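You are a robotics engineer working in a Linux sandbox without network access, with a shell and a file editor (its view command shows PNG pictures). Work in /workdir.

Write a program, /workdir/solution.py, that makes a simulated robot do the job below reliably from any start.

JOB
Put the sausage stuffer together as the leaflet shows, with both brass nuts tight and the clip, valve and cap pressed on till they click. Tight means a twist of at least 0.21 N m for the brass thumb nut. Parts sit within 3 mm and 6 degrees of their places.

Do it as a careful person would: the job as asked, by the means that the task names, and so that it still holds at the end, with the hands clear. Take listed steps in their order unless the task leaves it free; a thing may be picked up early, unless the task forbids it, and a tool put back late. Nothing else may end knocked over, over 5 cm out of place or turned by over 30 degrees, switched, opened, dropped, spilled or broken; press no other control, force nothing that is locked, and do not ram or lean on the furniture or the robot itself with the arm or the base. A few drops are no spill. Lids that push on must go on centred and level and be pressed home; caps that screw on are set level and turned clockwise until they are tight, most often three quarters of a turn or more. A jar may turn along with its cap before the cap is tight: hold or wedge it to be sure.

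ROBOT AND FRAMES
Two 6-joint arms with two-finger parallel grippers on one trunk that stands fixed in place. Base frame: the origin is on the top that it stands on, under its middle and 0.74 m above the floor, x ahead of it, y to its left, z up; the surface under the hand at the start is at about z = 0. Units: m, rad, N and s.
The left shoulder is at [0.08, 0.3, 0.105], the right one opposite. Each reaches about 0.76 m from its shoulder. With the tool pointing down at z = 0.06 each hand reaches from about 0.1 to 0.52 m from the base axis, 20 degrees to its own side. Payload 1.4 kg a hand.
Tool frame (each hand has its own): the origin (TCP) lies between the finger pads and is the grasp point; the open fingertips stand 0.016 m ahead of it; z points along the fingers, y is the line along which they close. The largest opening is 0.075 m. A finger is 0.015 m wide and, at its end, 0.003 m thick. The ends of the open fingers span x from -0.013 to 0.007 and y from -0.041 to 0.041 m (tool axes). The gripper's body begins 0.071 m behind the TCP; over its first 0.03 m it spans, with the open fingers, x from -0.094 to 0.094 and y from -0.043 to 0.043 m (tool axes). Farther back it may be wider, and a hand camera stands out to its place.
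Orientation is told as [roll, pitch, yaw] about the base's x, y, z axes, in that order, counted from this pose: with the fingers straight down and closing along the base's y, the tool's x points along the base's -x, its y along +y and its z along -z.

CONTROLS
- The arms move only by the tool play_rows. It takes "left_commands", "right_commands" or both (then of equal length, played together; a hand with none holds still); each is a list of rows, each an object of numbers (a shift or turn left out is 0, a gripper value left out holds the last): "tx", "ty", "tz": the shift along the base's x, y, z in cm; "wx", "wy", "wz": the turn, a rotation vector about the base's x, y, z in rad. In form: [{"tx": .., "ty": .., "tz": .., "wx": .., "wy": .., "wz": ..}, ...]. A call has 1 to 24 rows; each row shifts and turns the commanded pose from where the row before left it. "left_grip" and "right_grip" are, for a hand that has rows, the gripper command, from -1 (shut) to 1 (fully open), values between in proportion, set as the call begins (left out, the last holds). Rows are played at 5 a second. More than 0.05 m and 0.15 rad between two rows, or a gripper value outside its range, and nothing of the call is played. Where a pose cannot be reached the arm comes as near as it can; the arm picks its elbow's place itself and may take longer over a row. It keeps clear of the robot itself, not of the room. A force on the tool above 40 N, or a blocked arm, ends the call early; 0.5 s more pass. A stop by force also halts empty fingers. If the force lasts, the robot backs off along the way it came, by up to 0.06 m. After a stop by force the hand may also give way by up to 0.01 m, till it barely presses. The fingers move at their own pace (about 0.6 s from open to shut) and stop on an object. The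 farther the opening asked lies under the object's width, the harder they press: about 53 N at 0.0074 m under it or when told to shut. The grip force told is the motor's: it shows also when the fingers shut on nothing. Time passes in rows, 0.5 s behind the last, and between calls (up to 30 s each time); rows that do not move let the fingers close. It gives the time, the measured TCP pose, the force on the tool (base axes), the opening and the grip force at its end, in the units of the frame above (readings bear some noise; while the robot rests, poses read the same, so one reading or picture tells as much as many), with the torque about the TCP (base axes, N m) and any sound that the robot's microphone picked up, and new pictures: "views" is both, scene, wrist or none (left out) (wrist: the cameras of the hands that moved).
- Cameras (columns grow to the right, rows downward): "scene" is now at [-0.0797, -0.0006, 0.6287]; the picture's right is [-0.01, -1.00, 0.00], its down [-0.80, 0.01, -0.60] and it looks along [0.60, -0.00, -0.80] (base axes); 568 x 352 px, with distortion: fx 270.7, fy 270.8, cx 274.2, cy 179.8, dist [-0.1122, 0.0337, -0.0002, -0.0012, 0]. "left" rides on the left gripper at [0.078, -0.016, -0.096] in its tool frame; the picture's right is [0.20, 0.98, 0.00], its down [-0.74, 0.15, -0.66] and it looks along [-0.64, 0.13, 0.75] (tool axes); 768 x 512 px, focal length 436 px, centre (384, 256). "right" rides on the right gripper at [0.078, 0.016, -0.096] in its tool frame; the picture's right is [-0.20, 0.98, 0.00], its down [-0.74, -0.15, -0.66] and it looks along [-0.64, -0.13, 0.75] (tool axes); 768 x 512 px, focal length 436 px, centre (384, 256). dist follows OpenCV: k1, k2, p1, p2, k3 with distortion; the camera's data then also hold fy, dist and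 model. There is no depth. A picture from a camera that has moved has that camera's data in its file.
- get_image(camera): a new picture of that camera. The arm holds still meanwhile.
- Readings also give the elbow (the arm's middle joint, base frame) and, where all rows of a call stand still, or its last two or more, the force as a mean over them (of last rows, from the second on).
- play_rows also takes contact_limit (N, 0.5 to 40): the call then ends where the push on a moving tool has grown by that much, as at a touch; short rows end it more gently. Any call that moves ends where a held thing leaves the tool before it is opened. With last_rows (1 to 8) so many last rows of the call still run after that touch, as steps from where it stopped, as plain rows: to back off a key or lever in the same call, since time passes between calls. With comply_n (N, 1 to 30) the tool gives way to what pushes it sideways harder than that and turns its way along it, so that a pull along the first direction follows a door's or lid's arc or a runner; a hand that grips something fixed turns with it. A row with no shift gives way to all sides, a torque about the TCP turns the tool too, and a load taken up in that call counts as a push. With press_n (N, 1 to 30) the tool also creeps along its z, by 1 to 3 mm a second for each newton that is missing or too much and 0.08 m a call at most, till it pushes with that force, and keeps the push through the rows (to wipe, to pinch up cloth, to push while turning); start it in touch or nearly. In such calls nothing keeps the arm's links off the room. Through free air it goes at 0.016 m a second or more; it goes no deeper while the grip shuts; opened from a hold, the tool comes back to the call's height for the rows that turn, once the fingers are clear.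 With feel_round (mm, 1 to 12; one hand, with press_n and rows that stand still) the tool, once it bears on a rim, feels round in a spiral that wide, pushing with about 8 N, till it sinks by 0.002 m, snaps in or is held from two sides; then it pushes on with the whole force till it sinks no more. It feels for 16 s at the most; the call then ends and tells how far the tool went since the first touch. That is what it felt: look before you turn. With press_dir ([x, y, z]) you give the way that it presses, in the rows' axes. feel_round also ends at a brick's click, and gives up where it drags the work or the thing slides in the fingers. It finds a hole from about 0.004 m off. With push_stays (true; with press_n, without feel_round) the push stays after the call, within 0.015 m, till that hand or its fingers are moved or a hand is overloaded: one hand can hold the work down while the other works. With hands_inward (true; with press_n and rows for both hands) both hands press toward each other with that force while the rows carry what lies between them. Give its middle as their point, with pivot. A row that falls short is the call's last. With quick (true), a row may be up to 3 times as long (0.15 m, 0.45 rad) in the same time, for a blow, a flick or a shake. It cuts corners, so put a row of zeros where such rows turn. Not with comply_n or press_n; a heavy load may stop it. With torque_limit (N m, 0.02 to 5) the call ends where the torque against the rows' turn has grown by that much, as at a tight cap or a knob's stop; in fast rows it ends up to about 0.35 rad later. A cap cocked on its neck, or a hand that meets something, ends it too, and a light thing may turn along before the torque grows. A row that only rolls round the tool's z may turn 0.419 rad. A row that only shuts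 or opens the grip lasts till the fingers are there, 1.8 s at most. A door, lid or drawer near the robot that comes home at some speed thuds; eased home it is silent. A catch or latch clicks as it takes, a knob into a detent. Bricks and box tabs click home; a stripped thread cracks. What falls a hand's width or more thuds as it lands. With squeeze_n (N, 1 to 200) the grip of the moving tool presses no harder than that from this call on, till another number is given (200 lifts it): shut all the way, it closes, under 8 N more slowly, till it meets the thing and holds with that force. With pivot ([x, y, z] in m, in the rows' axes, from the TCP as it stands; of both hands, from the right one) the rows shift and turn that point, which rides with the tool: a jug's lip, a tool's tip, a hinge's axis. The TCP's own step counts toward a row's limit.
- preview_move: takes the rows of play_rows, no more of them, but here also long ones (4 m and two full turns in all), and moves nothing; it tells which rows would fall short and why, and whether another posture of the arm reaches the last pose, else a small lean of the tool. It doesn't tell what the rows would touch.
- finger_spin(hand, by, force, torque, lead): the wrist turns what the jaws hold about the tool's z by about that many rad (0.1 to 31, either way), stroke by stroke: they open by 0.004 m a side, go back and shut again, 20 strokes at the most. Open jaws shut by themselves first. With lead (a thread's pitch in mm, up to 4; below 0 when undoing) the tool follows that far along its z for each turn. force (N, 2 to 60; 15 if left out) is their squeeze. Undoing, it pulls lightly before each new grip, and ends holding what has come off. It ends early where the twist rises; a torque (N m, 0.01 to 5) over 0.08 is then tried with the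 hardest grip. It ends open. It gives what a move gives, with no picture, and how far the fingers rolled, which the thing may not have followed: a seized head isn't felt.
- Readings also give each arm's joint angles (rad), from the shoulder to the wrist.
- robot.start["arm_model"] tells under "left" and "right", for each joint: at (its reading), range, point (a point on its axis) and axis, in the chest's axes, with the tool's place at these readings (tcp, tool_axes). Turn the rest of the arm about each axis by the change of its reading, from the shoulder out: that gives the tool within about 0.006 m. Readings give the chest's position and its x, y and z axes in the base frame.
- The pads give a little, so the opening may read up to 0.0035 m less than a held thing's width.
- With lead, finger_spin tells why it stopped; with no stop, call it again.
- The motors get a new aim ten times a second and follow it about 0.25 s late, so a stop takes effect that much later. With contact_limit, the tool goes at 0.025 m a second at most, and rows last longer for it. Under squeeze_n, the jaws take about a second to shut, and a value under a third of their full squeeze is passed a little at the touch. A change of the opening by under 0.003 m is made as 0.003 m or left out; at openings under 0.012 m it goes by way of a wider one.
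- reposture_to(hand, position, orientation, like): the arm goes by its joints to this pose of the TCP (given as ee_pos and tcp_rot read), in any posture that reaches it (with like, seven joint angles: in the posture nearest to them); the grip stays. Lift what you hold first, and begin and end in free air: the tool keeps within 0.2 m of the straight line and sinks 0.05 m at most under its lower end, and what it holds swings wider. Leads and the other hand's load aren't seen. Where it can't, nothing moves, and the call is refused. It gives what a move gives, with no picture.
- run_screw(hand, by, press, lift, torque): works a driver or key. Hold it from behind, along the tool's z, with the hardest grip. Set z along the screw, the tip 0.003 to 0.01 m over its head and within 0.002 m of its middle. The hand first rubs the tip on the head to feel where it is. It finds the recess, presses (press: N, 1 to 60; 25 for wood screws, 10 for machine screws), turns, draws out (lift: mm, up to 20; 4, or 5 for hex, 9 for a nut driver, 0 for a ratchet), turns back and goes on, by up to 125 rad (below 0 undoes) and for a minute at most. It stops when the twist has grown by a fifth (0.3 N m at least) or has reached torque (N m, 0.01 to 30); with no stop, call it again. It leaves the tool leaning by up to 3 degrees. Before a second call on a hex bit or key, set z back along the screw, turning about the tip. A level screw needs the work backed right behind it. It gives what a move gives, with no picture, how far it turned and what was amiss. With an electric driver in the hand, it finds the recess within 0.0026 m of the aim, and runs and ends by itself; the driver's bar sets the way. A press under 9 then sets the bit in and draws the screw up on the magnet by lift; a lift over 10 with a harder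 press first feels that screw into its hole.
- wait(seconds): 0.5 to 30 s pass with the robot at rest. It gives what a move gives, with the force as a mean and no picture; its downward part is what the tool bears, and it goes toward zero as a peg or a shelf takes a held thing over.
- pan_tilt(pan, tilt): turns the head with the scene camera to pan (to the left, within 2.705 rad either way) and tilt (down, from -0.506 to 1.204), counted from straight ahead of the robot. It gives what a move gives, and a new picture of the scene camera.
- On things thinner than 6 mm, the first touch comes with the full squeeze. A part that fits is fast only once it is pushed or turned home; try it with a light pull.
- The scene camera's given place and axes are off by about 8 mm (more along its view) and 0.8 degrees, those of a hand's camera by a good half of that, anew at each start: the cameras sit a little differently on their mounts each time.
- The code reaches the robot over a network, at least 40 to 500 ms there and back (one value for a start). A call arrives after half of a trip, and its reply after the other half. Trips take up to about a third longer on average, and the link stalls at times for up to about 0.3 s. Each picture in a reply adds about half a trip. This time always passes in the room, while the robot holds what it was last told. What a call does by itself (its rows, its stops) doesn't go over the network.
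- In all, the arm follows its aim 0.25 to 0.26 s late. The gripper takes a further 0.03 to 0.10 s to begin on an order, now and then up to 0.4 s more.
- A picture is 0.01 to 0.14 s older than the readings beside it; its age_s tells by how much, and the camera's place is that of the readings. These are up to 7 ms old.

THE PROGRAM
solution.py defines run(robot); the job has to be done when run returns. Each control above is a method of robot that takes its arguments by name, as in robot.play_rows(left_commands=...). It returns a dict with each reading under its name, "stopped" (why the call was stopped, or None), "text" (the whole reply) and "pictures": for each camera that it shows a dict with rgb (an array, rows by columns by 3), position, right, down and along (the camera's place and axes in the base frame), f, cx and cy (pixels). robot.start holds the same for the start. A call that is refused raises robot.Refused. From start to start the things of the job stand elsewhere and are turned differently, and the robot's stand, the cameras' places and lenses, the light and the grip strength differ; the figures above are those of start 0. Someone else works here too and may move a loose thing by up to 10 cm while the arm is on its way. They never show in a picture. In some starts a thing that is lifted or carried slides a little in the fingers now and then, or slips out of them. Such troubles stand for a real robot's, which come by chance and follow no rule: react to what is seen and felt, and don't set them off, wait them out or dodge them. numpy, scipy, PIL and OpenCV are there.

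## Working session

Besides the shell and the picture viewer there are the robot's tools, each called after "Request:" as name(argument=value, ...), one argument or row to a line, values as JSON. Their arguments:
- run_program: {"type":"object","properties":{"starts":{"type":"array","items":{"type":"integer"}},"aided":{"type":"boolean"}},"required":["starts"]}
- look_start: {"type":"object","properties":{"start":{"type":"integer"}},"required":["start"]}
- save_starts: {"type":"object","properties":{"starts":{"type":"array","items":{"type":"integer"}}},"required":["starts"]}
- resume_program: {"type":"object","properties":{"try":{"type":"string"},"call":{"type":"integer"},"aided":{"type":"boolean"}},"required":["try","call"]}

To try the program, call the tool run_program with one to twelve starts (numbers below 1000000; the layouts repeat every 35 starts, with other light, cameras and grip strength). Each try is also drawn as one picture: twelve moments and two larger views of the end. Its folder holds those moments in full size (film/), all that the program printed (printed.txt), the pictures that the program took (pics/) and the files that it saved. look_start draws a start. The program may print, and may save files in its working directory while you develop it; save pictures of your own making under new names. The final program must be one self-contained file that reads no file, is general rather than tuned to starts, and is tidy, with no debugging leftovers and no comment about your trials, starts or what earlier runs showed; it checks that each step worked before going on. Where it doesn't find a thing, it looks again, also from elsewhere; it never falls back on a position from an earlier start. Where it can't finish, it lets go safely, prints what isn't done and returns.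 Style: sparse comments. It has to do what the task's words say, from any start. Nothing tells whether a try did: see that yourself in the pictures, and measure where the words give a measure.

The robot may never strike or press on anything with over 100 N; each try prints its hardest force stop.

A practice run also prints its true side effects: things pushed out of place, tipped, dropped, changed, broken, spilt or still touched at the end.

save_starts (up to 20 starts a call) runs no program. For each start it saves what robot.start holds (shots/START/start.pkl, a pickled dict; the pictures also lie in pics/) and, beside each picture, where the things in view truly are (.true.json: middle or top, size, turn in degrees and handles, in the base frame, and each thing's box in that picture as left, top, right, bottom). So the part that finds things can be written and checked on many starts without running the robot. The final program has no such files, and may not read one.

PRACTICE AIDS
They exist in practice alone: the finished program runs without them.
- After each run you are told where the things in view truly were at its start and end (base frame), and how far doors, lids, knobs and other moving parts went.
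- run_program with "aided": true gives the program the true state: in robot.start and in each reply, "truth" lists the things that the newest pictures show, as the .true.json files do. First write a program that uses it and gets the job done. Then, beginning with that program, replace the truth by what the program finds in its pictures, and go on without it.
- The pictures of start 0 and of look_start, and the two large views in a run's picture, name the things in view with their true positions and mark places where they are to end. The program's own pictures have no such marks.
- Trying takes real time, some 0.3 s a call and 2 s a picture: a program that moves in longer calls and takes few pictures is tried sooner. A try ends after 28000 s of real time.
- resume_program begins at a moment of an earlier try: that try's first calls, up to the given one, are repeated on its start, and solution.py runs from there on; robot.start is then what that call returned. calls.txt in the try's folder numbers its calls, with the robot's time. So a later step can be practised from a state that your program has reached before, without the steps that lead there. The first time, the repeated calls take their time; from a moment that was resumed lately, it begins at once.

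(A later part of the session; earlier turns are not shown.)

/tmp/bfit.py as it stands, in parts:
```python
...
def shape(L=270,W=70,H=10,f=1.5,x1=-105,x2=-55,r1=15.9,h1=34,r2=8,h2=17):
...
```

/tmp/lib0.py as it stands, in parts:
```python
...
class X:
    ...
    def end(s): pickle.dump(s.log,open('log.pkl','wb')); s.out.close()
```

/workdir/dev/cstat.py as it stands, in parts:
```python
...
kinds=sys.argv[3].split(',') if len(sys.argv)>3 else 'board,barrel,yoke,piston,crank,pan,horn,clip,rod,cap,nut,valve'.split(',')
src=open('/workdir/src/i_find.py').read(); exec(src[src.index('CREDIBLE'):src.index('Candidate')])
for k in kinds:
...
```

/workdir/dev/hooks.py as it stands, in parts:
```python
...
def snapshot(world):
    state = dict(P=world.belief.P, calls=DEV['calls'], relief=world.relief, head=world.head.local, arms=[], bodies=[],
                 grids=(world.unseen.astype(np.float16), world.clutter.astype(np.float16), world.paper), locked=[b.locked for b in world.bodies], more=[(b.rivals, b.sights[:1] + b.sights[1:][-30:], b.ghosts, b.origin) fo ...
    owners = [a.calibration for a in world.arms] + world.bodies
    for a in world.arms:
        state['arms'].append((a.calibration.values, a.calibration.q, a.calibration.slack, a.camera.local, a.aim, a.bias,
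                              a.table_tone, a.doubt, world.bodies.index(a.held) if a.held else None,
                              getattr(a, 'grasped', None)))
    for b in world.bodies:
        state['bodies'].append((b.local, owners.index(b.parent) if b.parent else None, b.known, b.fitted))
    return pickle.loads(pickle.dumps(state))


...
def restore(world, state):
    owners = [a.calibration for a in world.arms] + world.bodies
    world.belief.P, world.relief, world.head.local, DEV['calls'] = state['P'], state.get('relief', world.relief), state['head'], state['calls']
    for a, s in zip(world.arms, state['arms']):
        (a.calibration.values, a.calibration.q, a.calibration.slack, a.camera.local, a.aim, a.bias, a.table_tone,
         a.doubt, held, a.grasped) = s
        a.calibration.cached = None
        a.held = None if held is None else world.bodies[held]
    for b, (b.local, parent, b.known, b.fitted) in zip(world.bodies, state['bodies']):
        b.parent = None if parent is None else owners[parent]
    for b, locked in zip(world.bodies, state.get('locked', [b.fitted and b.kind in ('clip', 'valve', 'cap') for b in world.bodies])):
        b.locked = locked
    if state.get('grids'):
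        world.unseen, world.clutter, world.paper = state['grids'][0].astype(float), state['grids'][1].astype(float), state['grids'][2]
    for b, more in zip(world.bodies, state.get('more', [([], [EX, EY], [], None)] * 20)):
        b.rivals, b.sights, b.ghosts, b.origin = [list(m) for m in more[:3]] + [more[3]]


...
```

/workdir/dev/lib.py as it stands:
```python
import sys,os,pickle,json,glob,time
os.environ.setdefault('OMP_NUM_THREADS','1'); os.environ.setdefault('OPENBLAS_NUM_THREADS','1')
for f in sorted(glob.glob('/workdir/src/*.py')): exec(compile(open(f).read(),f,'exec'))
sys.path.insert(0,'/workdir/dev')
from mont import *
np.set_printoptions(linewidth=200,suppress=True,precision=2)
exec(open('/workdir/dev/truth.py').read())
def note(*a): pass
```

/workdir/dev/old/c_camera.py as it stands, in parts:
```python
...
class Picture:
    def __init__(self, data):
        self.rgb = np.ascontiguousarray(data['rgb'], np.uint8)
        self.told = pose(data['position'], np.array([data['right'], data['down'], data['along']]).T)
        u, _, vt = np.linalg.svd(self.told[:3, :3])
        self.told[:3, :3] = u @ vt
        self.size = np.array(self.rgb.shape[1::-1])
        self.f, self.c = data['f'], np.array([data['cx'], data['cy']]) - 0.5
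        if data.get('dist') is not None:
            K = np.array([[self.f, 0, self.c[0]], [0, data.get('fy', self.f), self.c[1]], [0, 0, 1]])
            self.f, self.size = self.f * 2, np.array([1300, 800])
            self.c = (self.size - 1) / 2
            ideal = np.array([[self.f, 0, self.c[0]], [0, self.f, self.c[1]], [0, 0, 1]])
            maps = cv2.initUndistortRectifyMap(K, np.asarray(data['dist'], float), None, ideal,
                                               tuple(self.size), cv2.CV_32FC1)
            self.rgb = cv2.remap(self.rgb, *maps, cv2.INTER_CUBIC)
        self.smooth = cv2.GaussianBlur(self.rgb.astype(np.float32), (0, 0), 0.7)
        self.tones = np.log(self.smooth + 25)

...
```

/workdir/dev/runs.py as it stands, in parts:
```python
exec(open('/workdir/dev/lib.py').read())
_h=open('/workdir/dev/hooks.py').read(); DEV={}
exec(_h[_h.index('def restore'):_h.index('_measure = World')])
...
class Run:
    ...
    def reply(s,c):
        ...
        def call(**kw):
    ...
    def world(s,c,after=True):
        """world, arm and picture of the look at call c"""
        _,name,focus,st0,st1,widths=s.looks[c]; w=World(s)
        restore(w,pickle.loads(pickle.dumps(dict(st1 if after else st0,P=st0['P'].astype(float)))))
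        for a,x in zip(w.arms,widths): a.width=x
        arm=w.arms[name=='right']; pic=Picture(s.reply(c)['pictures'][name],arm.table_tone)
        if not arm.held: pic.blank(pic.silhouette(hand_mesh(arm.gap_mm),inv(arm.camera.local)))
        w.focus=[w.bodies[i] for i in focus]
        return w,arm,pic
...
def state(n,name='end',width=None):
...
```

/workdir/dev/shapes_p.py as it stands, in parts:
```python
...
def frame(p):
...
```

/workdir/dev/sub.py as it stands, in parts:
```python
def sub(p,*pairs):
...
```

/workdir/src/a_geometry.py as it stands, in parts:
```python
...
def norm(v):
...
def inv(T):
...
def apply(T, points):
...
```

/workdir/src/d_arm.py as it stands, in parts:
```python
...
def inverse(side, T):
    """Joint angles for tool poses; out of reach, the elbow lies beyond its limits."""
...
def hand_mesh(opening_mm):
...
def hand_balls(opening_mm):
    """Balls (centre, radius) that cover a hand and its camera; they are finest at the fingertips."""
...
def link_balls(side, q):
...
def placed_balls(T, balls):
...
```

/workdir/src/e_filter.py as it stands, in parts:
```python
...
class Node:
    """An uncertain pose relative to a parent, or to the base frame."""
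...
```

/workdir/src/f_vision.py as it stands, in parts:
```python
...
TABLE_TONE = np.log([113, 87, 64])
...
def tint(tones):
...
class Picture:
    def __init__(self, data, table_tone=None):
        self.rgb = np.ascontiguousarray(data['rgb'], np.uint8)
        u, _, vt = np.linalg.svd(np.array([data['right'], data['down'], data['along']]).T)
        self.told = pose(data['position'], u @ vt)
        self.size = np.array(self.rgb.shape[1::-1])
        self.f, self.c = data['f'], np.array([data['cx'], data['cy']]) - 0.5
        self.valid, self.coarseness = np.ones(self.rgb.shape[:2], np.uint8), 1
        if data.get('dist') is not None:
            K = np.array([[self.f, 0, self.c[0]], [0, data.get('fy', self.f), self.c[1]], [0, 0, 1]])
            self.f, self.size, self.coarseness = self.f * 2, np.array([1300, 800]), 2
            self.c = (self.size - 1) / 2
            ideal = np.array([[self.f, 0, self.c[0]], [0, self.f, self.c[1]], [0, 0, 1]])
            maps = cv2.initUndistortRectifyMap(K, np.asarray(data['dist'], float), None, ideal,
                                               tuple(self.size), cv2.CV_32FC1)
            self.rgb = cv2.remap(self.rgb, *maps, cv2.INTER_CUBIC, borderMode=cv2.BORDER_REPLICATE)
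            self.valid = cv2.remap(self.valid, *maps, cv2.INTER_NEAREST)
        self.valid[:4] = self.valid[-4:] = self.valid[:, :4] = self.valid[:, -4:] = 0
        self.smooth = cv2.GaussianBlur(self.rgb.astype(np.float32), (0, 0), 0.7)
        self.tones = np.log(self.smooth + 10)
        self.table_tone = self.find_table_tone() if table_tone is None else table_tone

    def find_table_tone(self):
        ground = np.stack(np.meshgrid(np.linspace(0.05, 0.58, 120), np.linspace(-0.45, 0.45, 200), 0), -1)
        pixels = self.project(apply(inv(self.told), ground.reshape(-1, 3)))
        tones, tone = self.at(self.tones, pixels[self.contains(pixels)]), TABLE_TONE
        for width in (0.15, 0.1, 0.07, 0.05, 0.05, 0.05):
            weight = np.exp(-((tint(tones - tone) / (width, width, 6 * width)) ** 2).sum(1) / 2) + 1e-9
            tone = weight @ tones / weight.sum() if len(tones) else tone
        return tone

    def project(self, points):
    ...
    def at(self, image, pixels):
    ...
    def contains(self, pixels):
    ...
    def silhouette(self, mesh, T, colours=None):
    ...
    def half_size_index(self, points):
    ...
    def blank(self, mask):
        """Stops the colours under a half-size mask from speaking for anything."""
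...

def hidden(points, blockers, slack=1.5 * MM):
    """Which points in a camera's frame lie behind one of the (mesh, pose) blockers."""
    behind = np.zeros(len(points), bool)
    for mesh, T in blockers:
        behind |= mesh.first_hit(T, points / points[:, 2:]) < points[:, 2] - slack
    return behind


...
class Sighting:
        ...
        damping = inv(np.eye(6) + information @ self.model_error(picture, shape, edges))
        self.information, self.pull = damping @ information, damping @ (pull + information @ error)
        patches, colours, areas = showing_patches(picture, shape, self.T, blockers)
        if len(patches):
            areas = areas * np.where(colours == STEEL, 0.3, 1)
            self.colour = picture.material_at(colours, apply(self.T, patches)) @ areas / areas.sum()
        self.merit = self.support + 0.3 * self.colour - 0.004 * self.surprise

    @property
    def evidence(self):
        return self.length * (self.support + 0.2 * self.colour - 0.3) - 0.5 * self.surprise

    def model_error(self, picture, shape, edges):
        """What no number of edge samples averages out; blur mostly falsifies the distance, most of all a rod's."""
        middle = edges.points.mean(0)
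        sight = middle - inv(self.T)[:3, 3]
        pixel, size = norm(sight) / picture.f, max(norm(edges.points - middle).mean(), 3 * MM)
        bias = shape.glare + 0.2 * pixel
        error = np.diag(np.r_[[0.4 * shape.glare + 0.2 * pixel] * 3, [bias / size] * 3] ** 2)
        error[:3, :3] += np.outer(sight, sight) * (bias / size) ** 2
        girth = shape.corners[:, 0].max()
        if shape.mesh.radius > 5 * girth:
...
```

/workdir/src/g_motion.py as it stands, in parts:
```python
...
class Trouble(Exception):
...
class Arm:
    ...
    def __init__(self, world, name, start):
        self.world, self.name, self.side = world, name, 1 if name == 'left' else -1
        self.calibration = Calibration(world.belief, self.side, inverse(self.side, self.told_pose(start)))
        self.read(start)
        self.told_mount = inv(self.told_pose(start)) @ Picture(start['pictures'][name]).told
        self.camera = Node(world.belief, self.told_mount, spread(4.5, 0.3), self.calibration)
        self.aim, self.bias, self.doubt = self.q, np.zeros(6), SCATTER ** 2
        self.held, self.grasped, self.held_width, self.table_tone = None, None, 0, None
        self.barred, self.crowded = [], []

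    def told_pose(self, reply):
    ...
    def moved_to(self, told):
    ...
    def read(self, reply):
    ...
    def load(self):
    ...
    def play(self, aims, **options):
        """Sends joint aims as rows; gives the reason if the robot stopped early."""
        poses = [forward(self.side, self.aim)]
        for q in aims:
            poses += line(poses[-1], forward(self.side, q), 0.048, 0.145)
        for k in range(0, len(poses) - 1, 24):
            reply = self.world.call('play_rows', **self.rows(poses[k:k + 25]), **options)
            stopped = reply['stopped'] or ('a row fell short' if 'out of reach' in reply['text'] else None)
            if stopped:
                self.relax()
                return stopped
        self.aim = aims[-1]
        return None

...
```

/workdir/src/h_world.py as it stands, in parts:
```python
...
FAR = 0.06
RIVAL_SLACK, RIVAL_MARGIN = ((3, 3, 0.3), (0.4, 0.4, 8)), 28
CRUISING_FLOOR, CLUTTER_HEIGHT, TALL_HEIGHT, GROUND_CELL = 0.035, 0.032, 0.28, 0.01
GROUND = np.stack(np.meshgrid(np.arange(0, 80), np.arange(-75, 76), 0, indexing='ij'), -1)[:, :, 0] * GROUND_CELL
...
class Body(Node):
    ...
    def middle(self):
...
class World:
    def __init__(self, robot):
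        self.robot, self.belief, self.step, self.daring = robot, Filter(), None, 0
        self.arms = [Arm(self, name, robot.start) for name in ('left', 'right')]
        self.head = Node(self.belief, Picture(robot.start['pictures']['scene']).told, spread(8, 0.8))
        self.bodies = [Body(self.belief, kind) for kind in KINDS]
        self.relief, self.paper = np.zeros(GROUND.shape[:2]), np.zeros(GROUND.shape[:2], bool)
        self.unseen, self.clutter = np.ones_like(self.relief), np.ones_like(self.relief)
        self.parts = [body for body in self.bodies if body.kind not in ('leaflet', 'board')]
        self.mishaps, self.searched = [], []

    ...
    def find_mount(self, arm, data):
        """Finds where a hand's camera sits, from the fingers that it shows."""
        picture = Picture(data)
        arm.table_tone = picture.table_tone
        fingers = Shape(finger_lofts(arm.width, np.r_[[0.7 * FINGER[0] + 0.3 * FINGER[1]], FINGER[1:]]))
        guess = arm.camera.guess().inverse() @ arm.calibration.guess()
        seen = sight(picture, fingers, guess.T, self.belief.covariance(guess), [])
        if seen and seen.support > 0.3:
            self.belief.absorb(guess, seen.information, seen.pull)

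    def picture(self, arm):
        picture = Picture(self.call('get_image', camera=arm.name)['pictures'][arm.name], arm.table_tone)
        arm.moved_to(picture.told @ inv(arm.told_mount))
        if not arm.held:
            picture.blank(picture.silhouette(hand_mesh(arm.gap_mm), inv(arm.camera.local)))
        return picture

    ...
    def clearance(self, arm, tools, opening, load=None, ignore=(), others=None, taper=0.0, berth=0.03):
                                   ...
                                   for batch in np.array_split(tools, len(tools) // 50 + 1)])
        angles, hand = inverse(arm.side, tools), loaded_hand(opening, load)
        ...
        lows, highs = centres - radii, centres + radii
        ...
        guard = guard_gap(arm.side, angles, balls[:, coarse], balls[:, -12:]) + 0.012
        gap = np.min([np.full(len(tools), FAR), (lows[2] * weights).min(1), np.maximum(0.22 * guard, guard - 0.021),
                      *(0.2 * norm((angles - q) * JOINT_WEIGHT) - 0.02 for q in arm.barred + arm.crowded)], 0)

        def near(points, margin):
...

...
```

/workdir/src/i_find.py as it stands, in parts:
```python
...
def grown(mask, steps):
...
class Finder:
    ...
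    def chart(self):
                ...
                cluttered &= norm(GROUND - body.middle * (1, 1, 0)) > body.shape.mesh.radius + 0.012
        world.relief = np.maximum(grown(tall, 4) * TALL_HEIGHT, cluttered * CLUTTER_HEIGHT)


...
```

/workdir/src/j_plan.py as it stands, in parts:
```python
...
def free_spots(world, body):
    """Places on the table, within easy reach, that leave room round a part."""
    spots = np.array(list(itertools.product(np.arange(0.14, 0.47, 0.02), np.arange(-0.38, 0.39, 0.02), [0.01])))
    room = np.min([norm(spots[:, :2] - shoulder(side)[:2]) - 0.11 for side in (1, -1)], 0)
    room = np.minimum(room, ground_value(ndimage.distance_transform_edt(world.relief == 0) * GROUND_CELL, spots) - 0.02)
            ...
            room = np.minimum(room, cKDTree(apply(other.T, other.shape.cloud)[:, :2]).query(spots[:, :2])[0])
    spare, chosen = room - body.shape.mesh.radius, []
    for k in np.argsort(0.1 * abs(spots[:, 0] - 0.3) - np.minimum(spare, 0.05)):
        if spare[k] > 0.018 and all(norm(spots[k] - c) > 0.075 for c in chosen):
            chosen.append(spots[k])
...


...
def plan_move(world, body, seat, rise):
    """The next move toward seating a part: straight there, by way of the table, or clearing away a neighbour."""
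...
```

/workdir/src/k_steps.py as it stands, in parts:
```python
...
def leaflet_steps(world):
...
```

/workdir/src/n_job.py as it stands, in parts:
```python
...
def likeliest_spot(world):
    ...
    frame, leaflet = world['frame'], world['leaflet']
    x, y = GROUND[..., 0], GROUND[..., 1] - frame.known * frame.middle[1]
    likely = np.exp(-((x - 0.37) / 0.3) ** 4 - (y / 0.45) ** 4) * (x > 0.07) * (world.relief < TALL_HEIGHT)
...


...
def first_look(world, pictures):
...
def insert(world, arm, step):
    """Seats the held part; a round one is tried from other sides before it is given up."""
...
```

View /tmp/m.png

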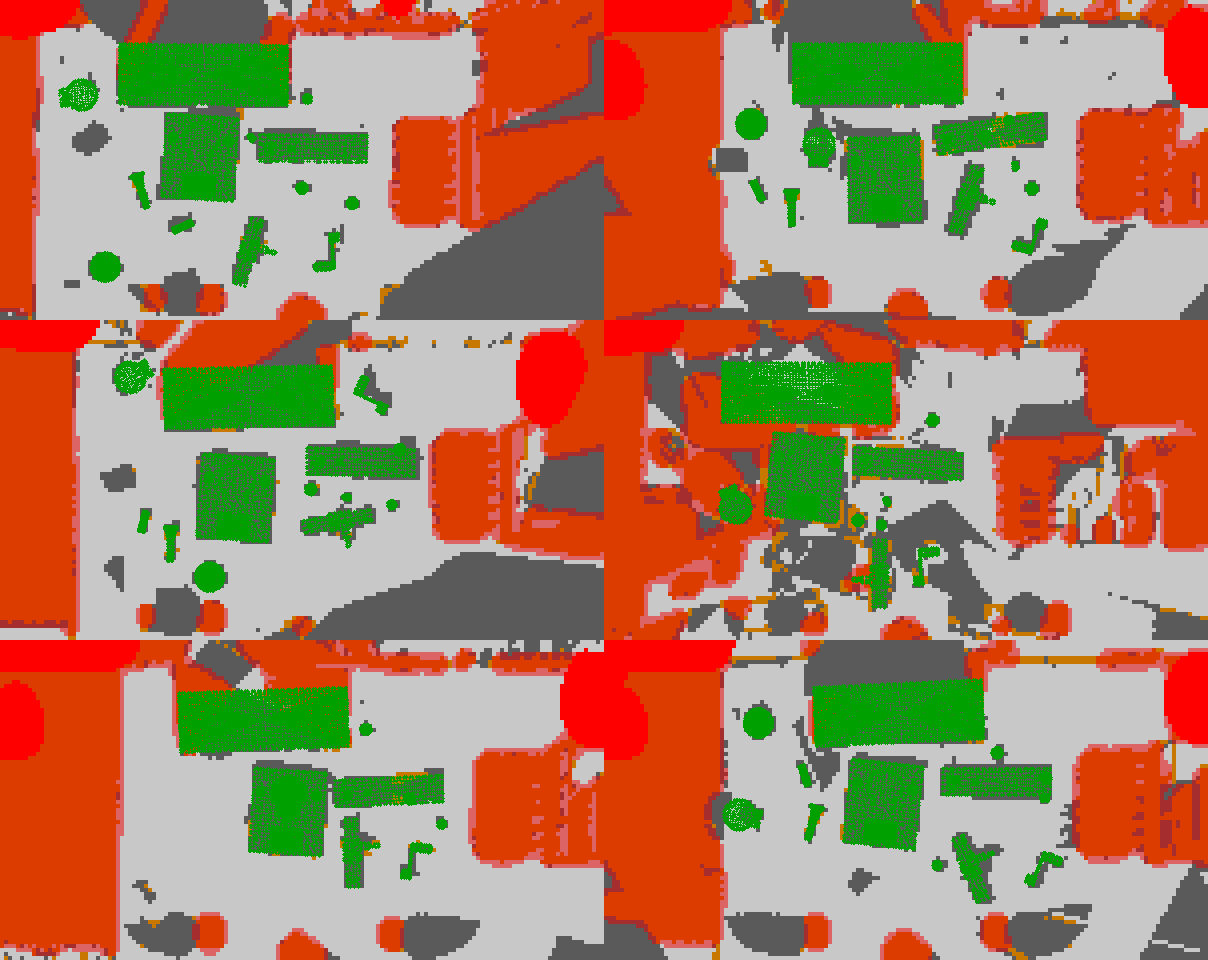

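```bash
cd /workdir; cat > /tmp/q.py <<'E'
exec(open('/workdir/dev/runs.py').read())
R,w=state('35.16','end')
print(w['frame'].T[:3,3], w['leaflet'].T[:3,3])
for c,name,kw,r in R.log:
    if r.get('stopped') and name=='play_rows' and 'contact_limit' not in kw:
        for a in w.arms:
            if a.name+'_commands' in kw:
                T=a.told_pose(r); B=placed_balls(T,hand_balls(round(r[a.name+'_width']*1000))); L=link_balls(a.side,inverse(a.side,T))
                k=(B[:,0]+B[:,3]).argmax()
                print(c,a.name,T[:3,3],T[:3,2],'farthest',B[k,:3],'%.3f'%(B[k,0]+B[k,3]),'F',r[a.name+'_ft_force'],r['stopped'][:60])
E
python3 /tmp/q.py | cut -c1-220; grep -n "search" runs/035_start16/log.txt | awk '{print $4,$5,$6,$7,$8}' | sort | uniq -c | sort -rn | head -20
```

```text
[0.45 0.25 0.  ] [0.54 0.25 0.  ]
2880 right [ 0.64 -0.51  0.19] [ 0.89  0.18 -0.42] farthest [ 0.67 -0.52  0.21] 0.667 F [-3.0, -2.8, 6.6] stopped in row 4 (right hand): the force on the tool passed 
2883 right [ 0.65 -0.51  0.19] [ 0.87  0.09 -0.49] farthest [ 0.67 -0.52  0.21] 0.670 F [-4.3, -2.5, 9.9] stopped in row 4 (right hand): the force on the tool passed 
2886 right [ 0.65 -0.5   0.21] [ 0.89  0.08 -0.45] farthest [ 0.67 -0.51  0.22] 0.673 F [-18.4, 4.7, 11.8] stopped in row 4 (right hand): the force on the tool passed 
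3936 right [ 0.72 -0.22  0.14] [ 0.71  0.53 -0.47] farthest [ 0.74 -0.21  0.15] 0.743 F [9.0, 0.2, 0.5] stopped in row 4 (right hand): the force on the tool passed 
4116 right [ 0.62 -0.52  0.16] [ 0.62 -0.42 -0.66] farthest [ 0.65 -0.53  0.17] 0.646 F [-5.1, -0.6, 7.8] stopped in row 14 (right hand): the force on the tool passed
4119 right [ 0.63 -0.48  0.17] [ 0.44 -0.7  -0.56] farthest [ 0.64 -0.36  0.21] 0.659 F [-2.6, 3.1, 10.7] stopped in row 7 (right hand): the force on the tool passed 
4122 right [ 0.63 -0.47  0.17] [ 0.43 -0.66 -0.62] farthest [ 0.65 -0.36  0.22] 0.669 F [-4.4, 1.4, 10.0] stopped in row 6 (right hand): the force on the tool passed 
      6 [0.08 0.75 0. ] left
      5 [0.08 0.23 0. ] left
      5 [ 0.08 -0.15 0. ]
      4 [0.7 0.75 0. ] left
      4 [ 0.08 -0.37 0. ]
      4 [ 0.08 -0.23 0. ]
      3 [0.71 0.67 0. ] left
      2 [0.68 0.43 0. ] left
      2 [0.53 0.2 0. ] left
      2 [0.53 0.14 0. ] left
      2 [0.52 0.58 0. ] left
      2 [0.44 0.34 0. ] left
      2 [0.34 0.75 0. ] left
      2 [0.3 0.59 0. ] left
      2 [0.3 0.3 0. ] left
      2 [0.29 0.25 0. ] left
      2 [0.29 0.14 0. ] left
      2 [0.22 0.08 0. ] left
      2 [0.2 0.23 0. ] left
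      2 [0.08 0.69 0. ] left
```

```bash
cd /workdir; cat > /tmp/q.py <<'E'
exec(open('/workdir/dev/lib.py').read())
out=[]
for d in sorted(glob.glob('runs/03[0-5]*')):
    fs=glob.glob(d+'/state_*end.pkl')
    if not fs: continue
    s=pickle.load(open(fs[0],'rb'))
    out.append([tint(a[6]-TABLE_TONE) for a in s['arms']]); 
    print(d[5:],*out[-1])
E
python3 /tmp/q.py | tail -45; ls shots | wc -l; ls shots | tr '\n' ' '
```

```text
34
0 1 10 11 12 13 14 15 16 17 18 19 2 20 21 22 23 24 25 26 27 29 3 30 31 32 33 34 4 5 6 7 8 9 Traceback (most recent call last):
  File "/tmp/q.py", line 7, in <module>
    out.append([tint(a[6]-TABLE_TONE) for a in s['arms']]);
                     ~~~~^~~~~~~~~~~
TypeError: unsupported operand type(s) for -: 'NoneType' and 'float'
```

```bash
cd /workdir; cat > /tmp/q.py <<'E'
exec(open('/workdir/dev/lib.py').read())
for n in sorted(int(x) for x in os.listdir('shots')):
    s=pickle.load(open('shots/%d/start.pkl'%n,'rb'))
    print(n,*[tint(Picture(s['pictures'][c]).table_tone-TABLE_TONE) for c in ('left','right','scene')], s['left_ee_pos'],s['right_ee_pos'],s['head pan, tilt'])
E
python3 /tmp/q.py
```

```text
0 [0.01 0.03 0.03] [-0.01 -0.   -0.04] [0.02 0.02 0.09] [0.3999, 0.2965, 0.1321] [0.3994, -0.2968, 0.1306] [-0.007, 0.927]
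1 [ 0.03 -0.    0.06] [ 0.03 -0.    0.13] [-0.03 -0.02  0.08] [0.3994, 0.2963, 0.1162] [0.3993, -0.2965, 0.1309] [-0.232, 1.031]
2 [-0.02 -0.03  0.1 ] [0.09 0.06 0.19] [-0.   -0.01  0.12] [0.3994, 0.2969, 0.1326] [0.3995, -0.2966, 0.1308] [0.37, 1.028]
3 [ 0.04 -0.01  0.06] [ 0.02 -0.04  0.08] [ 0.05 -0.    0.06] [0.4, 0.2962, 0.1303] [0.3996, -0.2967, 0.1303] [-0.016, 0.916]
4 [ 0.   -0.01 -0.06] [ 0.09  0.03 -0.12] [ 0.05 -0.   -0.02] [0.3995, 0.2964, 0.1303] [0.3996, -0.297, 0.1307] [-0.091, 1.063]
5 [ 0.02  0.02 -0.14] [ 0.02  0.01 -0.22] [ 0.02 -0.01 -0.05] [0.3991, 0.2966, 0.1228] [0.3995, -0.2971, 0.1306] [-0.017, 0.963]
6 [ 0.04 -0.01  0.11] [0.07 0.02 0.2 ] [ 0.05 -0.    0.08] [0.3998, 0.2965, 0.1303] [0.3995, -0.2973, 0.1306] [0.042, 0.911]
7 [ 0.03  0.01 -0.18] [0.03 0.   0.03] [ 0.02 -0.03 -0.01] [0.3998, 0.2967, 0.1298] [0.3996, -0.2967, 0.1304] [0.01, 0.88]
8 [0.03 0.02 0.06] [0.03 0.03 0.19] [-0.   -0.02  0.12] [0.3998, 0.2963, 0.1297] [0.4, -0.2973, 0.1305] [0.394, 0.967]
9 [ 0.03  0.04 -0.17] [-0.02 -0.02 -0.04] [ 0.01  0.   -0.04] [0.3995, 0.2963, 0.1207] [0.3999, -0.2968, 0.1306] [-0.086, 0.981]
10 [ 0.02  0.03 -0.14] [ 0.02  0.03 -0.09] [ 0. -0.  0.] [0.4, 0.2966, 0.1302] [0.3997, -0.2967, 0.1306] [-0.232, 0.916]
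11 [-0.03 -0.02 -0.01] [ 0.   -0.02  0.  ] [ 0.03 -0.02  0.04] [0.397, 0.296, 0.1315] [0.3998, -0.297, 0.1306] [0.07, 0.965]
12 [ 0.02  0.   -0.09] [ 0.01  0.02 -0.1 ] [ 0.   -0.01  0.06] [0.3993, 0.2964, 0.1341] [0.3996, -0.2968, 0.1304] [-0.063, 0.866]
13 [ 0.03  0.02 -0.05] [0.01 0.01 0.18] [-0.01 -0.02  0.15] [0.3995, 0.2964, 0.1151] [0.3999, -0.2967, 0.1308] [0.375, 0.81]
14 [ 0.05 -0.    0.05] [0.03 0.01 0.1 ] [ 0.03 -0.02  0.22] [0.3999, 0.2967, 0.1304] [0.3994, -0.297, 0.1306] [-0.012, 1.063]
15 [ 0.04  0.   -0.06] [ 0.09  0.06 -0.3 ] [ 0.05 -0.   -0.11] [0.3995, 0.2966, 0.1171] [0.399, -0.2966, 0.1304] [0.002, 0.981]
16 [-0.12 -0.16 -0.59] [-0.   -0.03  0.1 ] [ 0.01 -0.03  0.13] [0.1889, 0.6242, 0.12] [0.3991, -0.297, 0.131] [0.572, 0.927]
17 [-0.   -0.01  0.16] [ 0.01 -0.01  0.09] [0.03 0.01 0.04] [0.3998, 0.2965, 0.13] [0.3997, -0.2965, 0.1307] [0.131, 1.009]
18 [-0.01 -0.03 -0.03] [-0.01 -0.06  0.11] [-0.02 -0.07  0.1 ] [0.3999, 0.296, 0.1363] [0.397, -0.2968, 0.1307] [-0.002, 0.901]
19 [ 0.03 -0.01 -0.07] [-0.05 -0.04  0.05] [-0.04 -0.07 -0.08] [0.3994, 0.2968, 0.1302] [0.3998, -0.297, 0.1305] [0.171, 1.002]
20 [ 0.04  0.02 -0.11] [ 0.03  0.   -0.17] [ 0.05 -0.01 -0.04] [0.3995, 0.2964, 0.1302] [0.3994, -0.2965, 0.1305] [-0.042, 0.965]
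21 [ 0.04 -0.02 -0.08] [-0.01 -0.07  0.02] [ 0.08 -0.01 -0.38] [0.3997, 0.2962, 0.1157] [0.3081, -0.2969, 0.1301] [-0.185, 1.005]
22 [ 0.03 -0.01  0.03] [ 0.05 -0.01 -0.04] [ 0.07 -0.02 -0.02] [0.3991, 0.2961, 0.119] [0.3996, -0.2967, 0.1305] [0.614, 1.007]
23 [-0.    0.01 -0.14] [-0.02 -0.03  0.03] [ 0.01 -0.01  0.02] [0.3996, 0.2965, 0.1313] [0.3993, -0.298, 0.1305] [-0.075, 1.025]
24 [ 0.06  0.02 -0.14] [ 0.01 -0.01 -0.07] [-0.01 -0.01 -0.01] [0.3997, 0.2963, 0.1301] [0.3993, -0.297, 0.1307] [0.332, 1.011]
25 [-0.   -0.04 -0.09] [-0.02 -0.06 -0.07] [ 0.   -0.06 -0.08] [0.4, 0.296, 0.1298] [0.3994, -0.2971, 0.1303] [0.054, 0.953]
26 [ 0.04 -0.    0.01] [0.06 0.02 0.13] [ 0.03 -0.02  0.14] [0.4, 0.2985, 0.1143] [0.3995, -0.2971, 0.1308] [0.333, 1.03]
27 [ 0.02 -0.01  0.39] [ 0.04  0.01 -0.03] [0.03 0.02 0.02] [0.3991, 0.296, 0.1293] [0.3994, -0.297, 0.1308] [0.042, 0.953]
29 [ 0.01 -0.03 -0.14] [-0.09 -0.06 -0.14] [ 0.04 -0.03 -0.01] [0.3998, 0.2966, 0.1301] [0.399, -0.2969, 0.1307] [0.22, 0.895]
30 [ 0.05  0.03 -0.05] [ 0.06  0.04 -0.12] [ 0.02 -0.01  0.02] [0.4001, 0.2962, 0.1302] [0.3987, -0.2968, 0.131] [0.314, 0.897]
31 [ 0.03  0.05 -0.08] [0.   0.02 0.01] [-0.    0.01  0.2 ] [0.3991, 0.2959, 0.1308] [0.399, -0.2966, 0.1305] [-0.127, 0.805]
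32 [ 0.03  0.   -0.21] [ 0.06  0.02 -0.12] [-0.02 -0.05 -0.15] [0.3997, 0.2969, 0.1346] [0.3974, -0.2968, 0.132] [-0.234, 1.012]
33 [-0.01  0.03 -0.08] [-0.01  0.   -0.08] [0.02 0.01 0.01] [0.3995, 0.2965, 0.1302] [0.399, -0.297, 0.1307] [-0.162, 0.965]
34 [-0.01 -0.02  0.05] [0.02 0.   0.1 ] [-0.03 -0.06  0.12] [0.3996, 0.2969, 0.1255] [0.3997, -0.2967, 0.1306] [0.246, 1.021]
```

```bash
cd /workdir; cat dev/sub.py; python3 - <<'E'
import sys; sys.path.insert(0,'dev')
from sub import *
sub('src/f_vision.py',
"""    def __init__(self, data, table_tone=None):
""","""    def __init__(self, data):
""",
"""        self.table_tone = self.find_table_tone() if table_tone is None else table_tone

    def find_table_tone(self):
        ground = np.stack(np.meshgrid(np.linspace(0.05, 0.58, 120), np.linspace(-0.45, 0.45, 200), 0), -1)
        pixels = self.project(apply(inv(self.told), ground.reshape(-1, 3)))
        tones, tone = self.at(self.tones, pixels[self.contains(pixels)]), TABLE_TONE
        for width in (0.15, 0.1, 0.07, 0.05, 0.05, 0.05):
            weight = np.exp(-((tint(tones - tone) / (width, width, 6 * width)) ** 2).sum(1) / 2) + 1e-9
            tone = weight @ tones / weight.sum() if len(tones) else tone
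        return tone
""","""        self.table_tone = TABLE_TONE
""",
"""def hidden(points, blockers""",'''class Camera(Node):
    """A camera's uncertain place, and the tone in which it shows the bare table."""

    def __init__(self, belief, T, covariance, parent=None):
        super().__init__(belief, T, covariance, parent)
        self.samples, self.table_tone = [], TABLE_TONE

    def balance(self, picture, covered=None):
        """Gives a picture the commonest tone that the ground, where not covered, has had in the first pictures."""
        if len(self.samples) < 20:
            ground = np.stack(np.meshgrid(np.arange(0.05, 0.58, 0.008), np.arange(-0.5, 0.5, 0.008), 0), -1)
            points = apply(inv(picture.told), ground.reshape(-1, 3))
            points = points if covered is None else points[~covered[picture.half_size_index(points)]]
            pixels = picture.project(points)
            self.samples.append(picture.at(picture.tones, pixels[picture.contains(pixels)]))
            tones, self.table_tone = np.concatenate(self.samples), TABLE_TONE
            for width in (0.15, 0.1, 0.07, 0.05, 0.05, 0.05):
                weight = np.exp(-(norm(tint(tones - self.table_tone) / (1, 1, 6)) / width) ** 2 / 2)
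                self.table_tone = (weight @ tones + 10 * TABLE_TONE) / (weight.sum() + 10)
        picture.table_tone = self.table_tone


def hidden(points, blockers''')
sub('src/g_motion.py',"self.camera = Node(world.belief","self.camera = Camera(world.belief",
"self.held, self.grasped, self.held_width, self.table_tone = None, None, 0, None","self.held, self.grasped, self.held_width = None, None, 0")
sub('src/h_world.py',"self.head = Node(self.belief","self.head = Camera(self.belief",
"""        picture = Picture(data)
        arm.table_tone = picture.table_tone
""","""        picture = Picture(data)
        arm.camera.balance(picture, picture.silhouette(hand_mesh(arm.gap_mm), inv(arm.camera.local)))
""",
"""        picture = Picture(self.call('get_image', camera=arm.name)['pictures'][arm.name], arm.table_tone)
        arm.moved_to(picture.told @ inv(arm.told_mount))
        if not arm.held:
            picture.blank(picture.silhouette(hand_mesh(arm.gap_mm), inv(arm.camera.local)))
""","""        picture = Picture(self.call('get_image', camera=arm.name)['pictures'][arm.name])
        arm.moved_to(picture.told @ inv(arm.told_mount))
        hand = picture.silhouette(hand_mesh(arm.gap_mm), inv(arm.camera.local))
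        arm.camera.balance(picture, hand)
        if not arm.held:
            picture.blank(hand)
""",
"CRUISING_FLOOR, CLUTTER_HEIGHT, TALL_HEIGHT, GROUND_CELL = 0.035, 0.032, 0.28, 0.01",
"CRUISING_FLOOR, CLUTTER_HEIGHT, TALL_HEIGHT, TABLE_DEPTH, GROUND_CELL = 0.035, 0.032, 0.28, 0.735, 0.01",
"""        gap = np.min([np.full(len(tools), FAR), (lows[2] * weights).min(1), np.maximum(0.22 * guard, guard - 0.021),
""","""        gap = np.min([np.full(len(tools), FAR), (lows[2] * weights).min(1), TABLE_DEPTH - highs[0].max(1),
                      np.maximum(0.22 * guard, guard - 0.021),
""")
sub('src/n_job.py',"""['pictures']['scene'])
    for body in world.known:""","""['pictures']['scene'])
    world.head.balance(picture)
    for body in world.known:""")
sub('src/i_find.py',"""        world.relief = np.maximum(grown(tall, 4) * TALL_HEIGHT, cluttered * CLUTTER_HEIGHT)
""","""        outskirts = (GROUND[..., 0] > 0.5) & (abs(GROUND[..., 1] - world.midline) > 0.62)
        world.relief = np.maximum((grown(tall, 4) | outskirts) * TALL_HEIGHT, cluttered * CLUTTER_HEIGHT)
""")
sub('src/h_world.py','''    @property
    def floor(self):''','''    @property
    def midline(self):
        return self['frame'].known * self['frame'].middle[1]

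    @property
    def floor(self):''')
sub('src/n_job.py',"GROUND[..., 1] - frame.known * frame.middle[1]","GROUND[..., 1] - world.midline")
sub('src/m_handle.py',"""            if stopped:
                raise Trouble(f'the {arm.name} arm was stopped on its way""","""            if stopped:
                arm.crowded.append(arm.angles)
                raise Trouble(f'the {arm.name} arm was stopped on its way""")
sub('src/j_plan.py','''    """Places on the table, within easy reach, that leave room round a part."""
    spots = np.array(list(itertools.product(np.arange(0.14, 0.47, 0.02), np.arange(-0.38, 0.39, 0.02), [0.01])))
''','''    """Places on the table that leave room round a part, the roomiest and handiest first."""
    across = world.midline + np.arange(-0.42, 0.43, 0.02)
    spots = np.array(list(itertools.product(np.arange(0.14, 0.53, 0.02), across, [0.01])))
''',
"""    spare, chosen = room - body.shape.mesh.radius, []
    for k in np.argsort(0.1 * abs(spots[:, 0] - 0.3) - np.minimum(spare, 0.05)):
        if spare[k] > 0.018 and""","""    offsets = body.shape.cloud - body.shape.mesh.centre
    spare, chosen = room - max(norm(offsets @ rest[:2, :3].T).max() for rest in body.shape.rests), []
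    for k in np.argsort(0.1 * abs(spots[:, 0] - 0.3) + 0.02 * abs(spots[:, 1]) - np.minimum(spare, 0.05)):
        if spare[k] > 0.015 and""")
sub('dev/hooks.py',"a.table_tone, a.doubt, world","a.camera.table_tone, a.doubt, world","a.bias, a.table_tone,\n","a.bias, a.camera.table_tone,\n",
"        a.calibration.cached = None\n","        a.calibration.cached = None\n        a.camera.samples = [None] * 99\n")
sub('dev/runs.py',"pic=Picture(s.reply(c)['pictures'][name],arm.table_tone)","pic=Picture(s.reply(c)['pictures'][name]); pic.table_tone=arm.camera.table_tone")
E
grep -n "table_tone" dev/*.py | cut -c1-140
cat > /tmp/q.py <<'E'
exec(open('/workdir/dev/runs.py').read())
for n in ('35.22','35.12','35.13','35.19','35.25'):
    R,w=state(n,'barrel')
    steps=leaflet_steps(w); st=steps[1]; b=st.body
    print(free_spots(w,b)[:,:2].tolist()); t=time.time()
    m=plan_move(w,b,st.seat,st.rise); print(n,m and (m.hold.arm.name, m.stopover is not None and m.stopover[0][:3,3]),time.time()-t)
for n in sorted(int(x) for x in os.listdir('shots')):
    s=pickle.load(open('shots/%d/start.pkl'%n,'rb'))
    class Rb: start=s; Refused=Exception
    w=World(Rb); first_look(w,s['pictures'])
    print(n,*[tint(c.table_tone-TABLE_TONE) for c in (w.arms[0].camera,w.arms[1].camera,w.head)],len(w.arms[0].camera.samples[0]),len(w.arms[1].camera.samples[0]),[b.kind for b in w.known])
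E
python3 /tmp/q.py | sed 's/0000000[0-9]*//g; s/9999999[0-9]*//g'
```

```text
def sub(p,*pairs):
    p='/workdir/'+(p if '/' in p else 'src/'+p); s=open(p).read()
    for a,b in zip(pairs[::2],pairs[1::2]):
        assert s.count(a)==1,(p,a,s.count(a)); s=s.replace(a,b)
    open(p,'w').write(s)
def between(p,a,b,new):
    p='/workdir/'+(p if '/' in p else 'src/'+p); s=open(p).read(); i=s.index(a); j=s.index(b,i) if b else len(s)
    open(p,'w').write(s[:i]+new+s[j:])
dev/colours.py:8:        pic=Picture(s['pictures'][cam]); TT.append(pic.table_tone)
dev/colours.py:25:                    k=even_draw(a,60); t=tint(pic.at(pic.tones,pic.project(apply(r.T,p[k])))-pic.table_tone)
dev/hooks.py:62:                              a.camera.table_tone, a.doubt, world.bodies.index(a.held) if a.held else None,
dev/hooks.py:93:        (a.calibration.values, a.calibration.q, a.calibration.slack, a.camera.local, a.aim, a.bias, a.camera.table_tone,
dev/runs.py:35:        arm=w.arms[name=='right']; pic=Picture(s.reply(c)['pictures'][name]); pic.table_tone=arm.camera.table_tone
[[0.2, 0.5348705842727938], [0.37, 0.5348705842727938], [0.45, 0.5348705842727938], [0.31, 0.09487058427279338], [0.43, 0.4548705842727937], [0.23, 0.014870584272793308], [0.23, 0.4748705842727937], [0.21, 0.5748705842727938], [0.18, -0.16512941572720685]]
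35.22 ('left', array([0.22, 0.58, 0.  ])) 1.8900208473205566
[[0.41, 0.25374007871307525], [0.16, 0.07374007871307509], [0.14, -0.08625992128692506], [0.16, -0.006259921286924985], [0.21, 0.2137400787130752], [0.21, 0.37374007871307535]]
35.12 ('left', False) 0.15843963623046875
[[0.14, 0.08634828881747891], [0.41, 0.36634828881747916], [0.16, -0.03365171118252119], [0.3, 0.44634828881747923], [0.14, -0.11365171118252126], [0.23, -0.23365171118252137], [0.47, 0.44634828881747923], [0.1, 0.44634828881747923], [0.31, 0.46634828881747925]]
35.13 ('left', array([0.32, 0.47, 0.  ])) 1.8299882411956787
[[0.2, 0.23483306561527234], [0.37, 0.23483306561527234], [0.16, 0.11483306561527223], [0.21, 0.1948330656152723], [0.23, 0.2948330656152724], [0.16, 0.034833065615272156], [0.43, 0.2948330656152724], [0.51, -0.24516693438472809]]
35.19 ('left', False) 0.10244083404541016
[[0.18, 0.07678412654326303], [0.33, 0.3567841265432633], [0.25, 0.3367841265432633], [0.31, -0.28321587345673727], [0.1, 0.1567841265432631], [0.18, -0.003215873456737045], [0.41, 0.3367841265432633], [0.33, -0.20321587345673722], [0.14, -0.08321587345673712]]
35.25 ('left', False) 0.11863565444946289
0 [0.01 0.03 0.04] [-0.01 -0.01 -0.03] [0.02 0.02 0.09] 1181 1201 ['frame', 'leaflet', 'board', 'yoke']
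1 [ 0.03 -0.    0.09] [ 0.03 -0.    0.13] [-0.03 -0.02  0.08] 1142 1210 ['frame', 'leaflet', 'yoke']
2 [-0.02 -0.03  0.11] [0.09 0.06 0.17] [-0.   -0.01  0.13] 1187 1201 ['frame', 'leaflet', 'yoke']
3 [ 0.04 -0.01  0.08] [ 0.02 -0.04  0.07] [ 0.05 -0.01  0.07] 1179 1199 ['frame', 'leaflet', 'board', 'yoke']
4 [ 0.   -0.01 -0.06] [ 0.09  0.03 -0.13] [ 0.05 -0.   -0.03] 1182 1200 ['frame', 'leaflet', 'barrel', 'yoke']
5 [ 0.02  0.03 -0.13] [ 0.02  0.01 -0.19] [ 0.02 -0.01 -0.05] 1162 1200 ['frame', 'leaflet', 'board', 'barrel', 'yoke']
6 [ 0.04 -0.01  0.2 ] [0.07 0.01 0.17] [ 0.05 -0.    0.09] 1193 1198 ['frame', 'leaflet', 'yoke']
7 [ 0.02  0.01 -0.15] [ 0.03 -0.    0.04] [ 0.02 -0.03 -0.01] 1171 1200 ['frame', 'leaflet', 'board', 'yoke']
8 [0.03 0.02 0.1 ] [0.03 0.03 0.17] [-0.   -0.02  0.12] 1176 1202 ['frame', 'leaflet', 'barrel', 'yoke']
9 [ 0.03  0.04 -0.18] [-0.02 -0.01 -0.05] [ 0.01  0.   -0.04] 1157 1192 ['frame', 'leaflet', 'barrel', 'yoke']
10 [ 0.02  0.03 -0.13] [ 0.02  0.03 -0.09] [ 0.   -0.    0.01] 1184 1199 ['frame', 'leaflet', 'yoke']
11 [-0.03 -0.02 -0.  ] [ 0.   -0.02  0.01] [ 0.03 -0.02  0.05] 1199 1198 ['frame', 'leaflet', 'board', 'yoke']
12 [ 0.02 -0.   -0.06] [ 0.01  0.02 -0.1 ] [ 0.   -0.01  0.07] 1189 1197 ['frame', 'leaflet', 'yoke']
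13 [ 0.03  0.02 -0.02] [0.01 0.01 0.15] [-0.01 -0.02  0.15] 1129 1200 ['frame', 'leaflet', 'yoke']
14 [ 0.05 -0.    0.05] [0.03 0.01 0.09] [ 0.03 -0.02  0.21] 1183 1203 ['frame', 'leaflet', 'board', 'barrel', 'yoke']
15 [ 0.04 -0.   -0.04] [ 0.09  0.06 -0.29] [ 0.05 -0.   -0.1 ] 1146 1217 ['frame', 'leaflet', 'board', 'yoke']
16 [0.04 0.01 0.02] [-0.   -0.03  0.1 ] [ 0.01 -0.03  0.13] 255 1202 ['frame', 'leaflet', 'board', 'barrel', 'yoke']
17 [-0.   -0.01  0.16] [ 0.01 -0.01  0.09] [0.03 0.01 0.05] 1176 1201 ['frame', 'leaflet', 'barrel', 'yoke']
18 [-0.01 -0.03 -0.03] [-0.01 -0.06  0.12] [-0.02 -0.07  0.1 ] 1201 1214 ['frame', 'leaflet', 'board', 'yoke']
19 [ 0.03 -0.01 -0.05] [-0.05 -0.04  0.06] [-0.04 -0.07 -0.07] 1183 1197 ['frame', 'leaflet', 'yoke']
20 [ 0.04  0.01 -0.09] [ 0.03  0.   -0.17] [ 0.05 -0.01 -0.04] 1185 1198 ['frame', 'leaflet', 'yoke']
21 [ 0.04 -0.02 -0.08] [-0.01 -0.07  0.02] [ 0.08 -0.01 -0.38] 1140 1585 ['frame', 'leaflet', 'board', 'barrel', 'yoke']
22 [ 0.03 -0.01  0.05] [ 0.04 -0.01 -0.05] [ 0.07 -0.02 -0.02] 1158 1203 ['frame', 'leaflet']
23 [-0.    0.01 -0.1 ] [-0.02 -0.03  0.04] [ 0.01 -0.01  0.03] 1187 1233 ['frame', 'leaflet', 'board', 'barrel', 'yoke']
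24 [ 0.06  0.02 -0.05] [ 0.01 -0.01 -0.09] [-0.01 -0.01 -0.01] 1182 1204 ['frame', 'leaflet', 'yoke']
25 [-0.   -0.04 -0.09] [-0.02 -0.05 -0.06] [ 0.   -0.06 -0.07] 1176 1193 ['frame', 'leaflet', 'yoke']
26 [ 0.03 -0.01  0.04] [0.06 0.02 0.14] [ 0.03 -0.02  0.15] 1119 1199 ['frame', 'leaflet', 'board', 'yoke']
27 [ 0.02 -0.01  0.38] [ 0.03  0.01 -0.03] [0.03 0.02 0.03] 1166 1205 ['frame', 'leaflet', 'yoke']
29 [ 0.01 -0.02 -0.11] [-0.09 -0.06 -0.14] [ 0.04 -0.03 -0.01] 1185 1203 ['frame', 'leaflet', 'yoke']
30 [ 0.04  0.02 -0.  ] [ 0.05  0.04 -0.13] [ 0.02 -0.01  0.03] 1182 1205 ['frame', 'leaflet', 'board', 'barrel', 'yoke']
31 [ 0.03  0.05 -0.08] [0.   0.01 0.01] [-0.   0.   0.2] 1185 1201 ['frame', 'leaflet', 'yoke']
32 [ 0.03  0.   -0.21] [ 0.06  0.01 -0.11] [-0.02 -0.05 -0.15] 1192 1219 ['frame', 'leaflet', 'board', 'barrel', 'yoke']
33 [-0.01  0.03 -0.07] [-0.01  0.   -0.08] [0.02 0.01 0.01] 1179 1200 ['frame', 'leaflet', 'barrel', 'yoke']
34 [-0.01 -0.02  0.09] [ 0.02 -0.    0.08] [-0.03 -0.06  0.13] 1162 1201 ['frame', 'leaflet', 'board', 'yoke']
```

```bash
cd /workdir; ./build.py setbacks=1 stop=cap "state=runs/035_start12/state_1244_rod.pkl"
```

```text
resume at call 1244 runs/035_start12/state_1244_rod.pkl
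```

Request:
resume_program(
  try="035_start12",
  call=1244,
  aided=true,
)

```text
start 12: the program ran to its end; ended at 2475 s after 64 calls; force stops 0; side effects: none; picture: runs/036_start12/film.png
truly, at the start (base frame, m): stuffer frame middle [0.345, 0.057, 0.086], turned -89.0 degrees; drip pan middle [0.388, 0.44, 0.007], turned -89.0 degrees; filled barrel middle [0.425, 0.221, 0.048], turned -92.0 degrees; stuffing horn middle [0.271, 0.289, 0.012], turned -89.0 degrees; piston middle [0.481, 0.39, 0.018], turned -8.0 degrees; gear yoke middle [0.286, -0.17, 0.023], turned -19.0 degrees; toothed rod middle [0.444, -0.099, 0.075], turned -83.0 degrees; crank middle [0.207, -0.305, 0.01], turned 164.0 degrees; horn clip middle [0.315, 0.374, 0.009], turned 25.0 degrees; air valve middle [0.377, -0.269, 0.007], turned -173.0 degrees; brass thumb nut middle [0.322, -0.311, 0.009], turned 77.0 degrees; brass thumb nut middle [0.451, -0.192, 0.019], turned -19.0 degrees; rod cap middle [0.491, -0.253, 0.021], turned 58.0 degrees; parts board middle [0.457, -0.203, 0.017], turned -83.0 degrees; drying arm middle [0.398, -0.497, 0.019], turned -90.0 degrees; drying arm middle [0.438, -0.497, 0.019], turned -90.0 degrees
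truly, at the end (base frame, m): stuffer frame middle [0.345, 0.057, 0.086], turned -89.0 degrees; drip pan middle [0.275, 0.056, 0.022], turned -89.0 degrees; filled barrel middle [0.383, 0.057, 0.063], turned -91.0 degrees; stuffing horn middle [0.302, 0.059, 0.037], turned -91.0 degrees; piston middle [0.39, 0.058, 0.106], turned -90.0 degrees; gear yoke middle [0.368, 0.058, 0.168], turned -89.0 degrees; toothed rod middle [0.321, -0.076, 0.013], turned 133.0 degrees; crank middle [0.207, -0.305, 0.01], turned 164.0 degrees; horn clip middle [0.342, 0.058, 0.056], turned 88.0 degrees; air valve middle [0.39, 0.033, 0.112], turned 138.0 degrees; brass thumb nut middle [0.391, -0.012, 0.164], turned 124.0 degrees; brass thumb nut middle [0.388, 0.128, 0.164], turned -72.0 degrees; rod cap middle [0.491, -0.253, 0.021], turned 58.0 degrees; drying arm middle [0.278, -0.497, 0.019], turned -90.0 degrees; drying arm middle [0.318, -0.497, 0.019], turned -90.0 degrees; drying arm middle [0.358, -0.497, 0.019], turned -90.0 degrees
Not done, as the rod is not where it was: rod, cap, crank
calls 1308 robot 2475s real 172s cpu 23s MB 290
```

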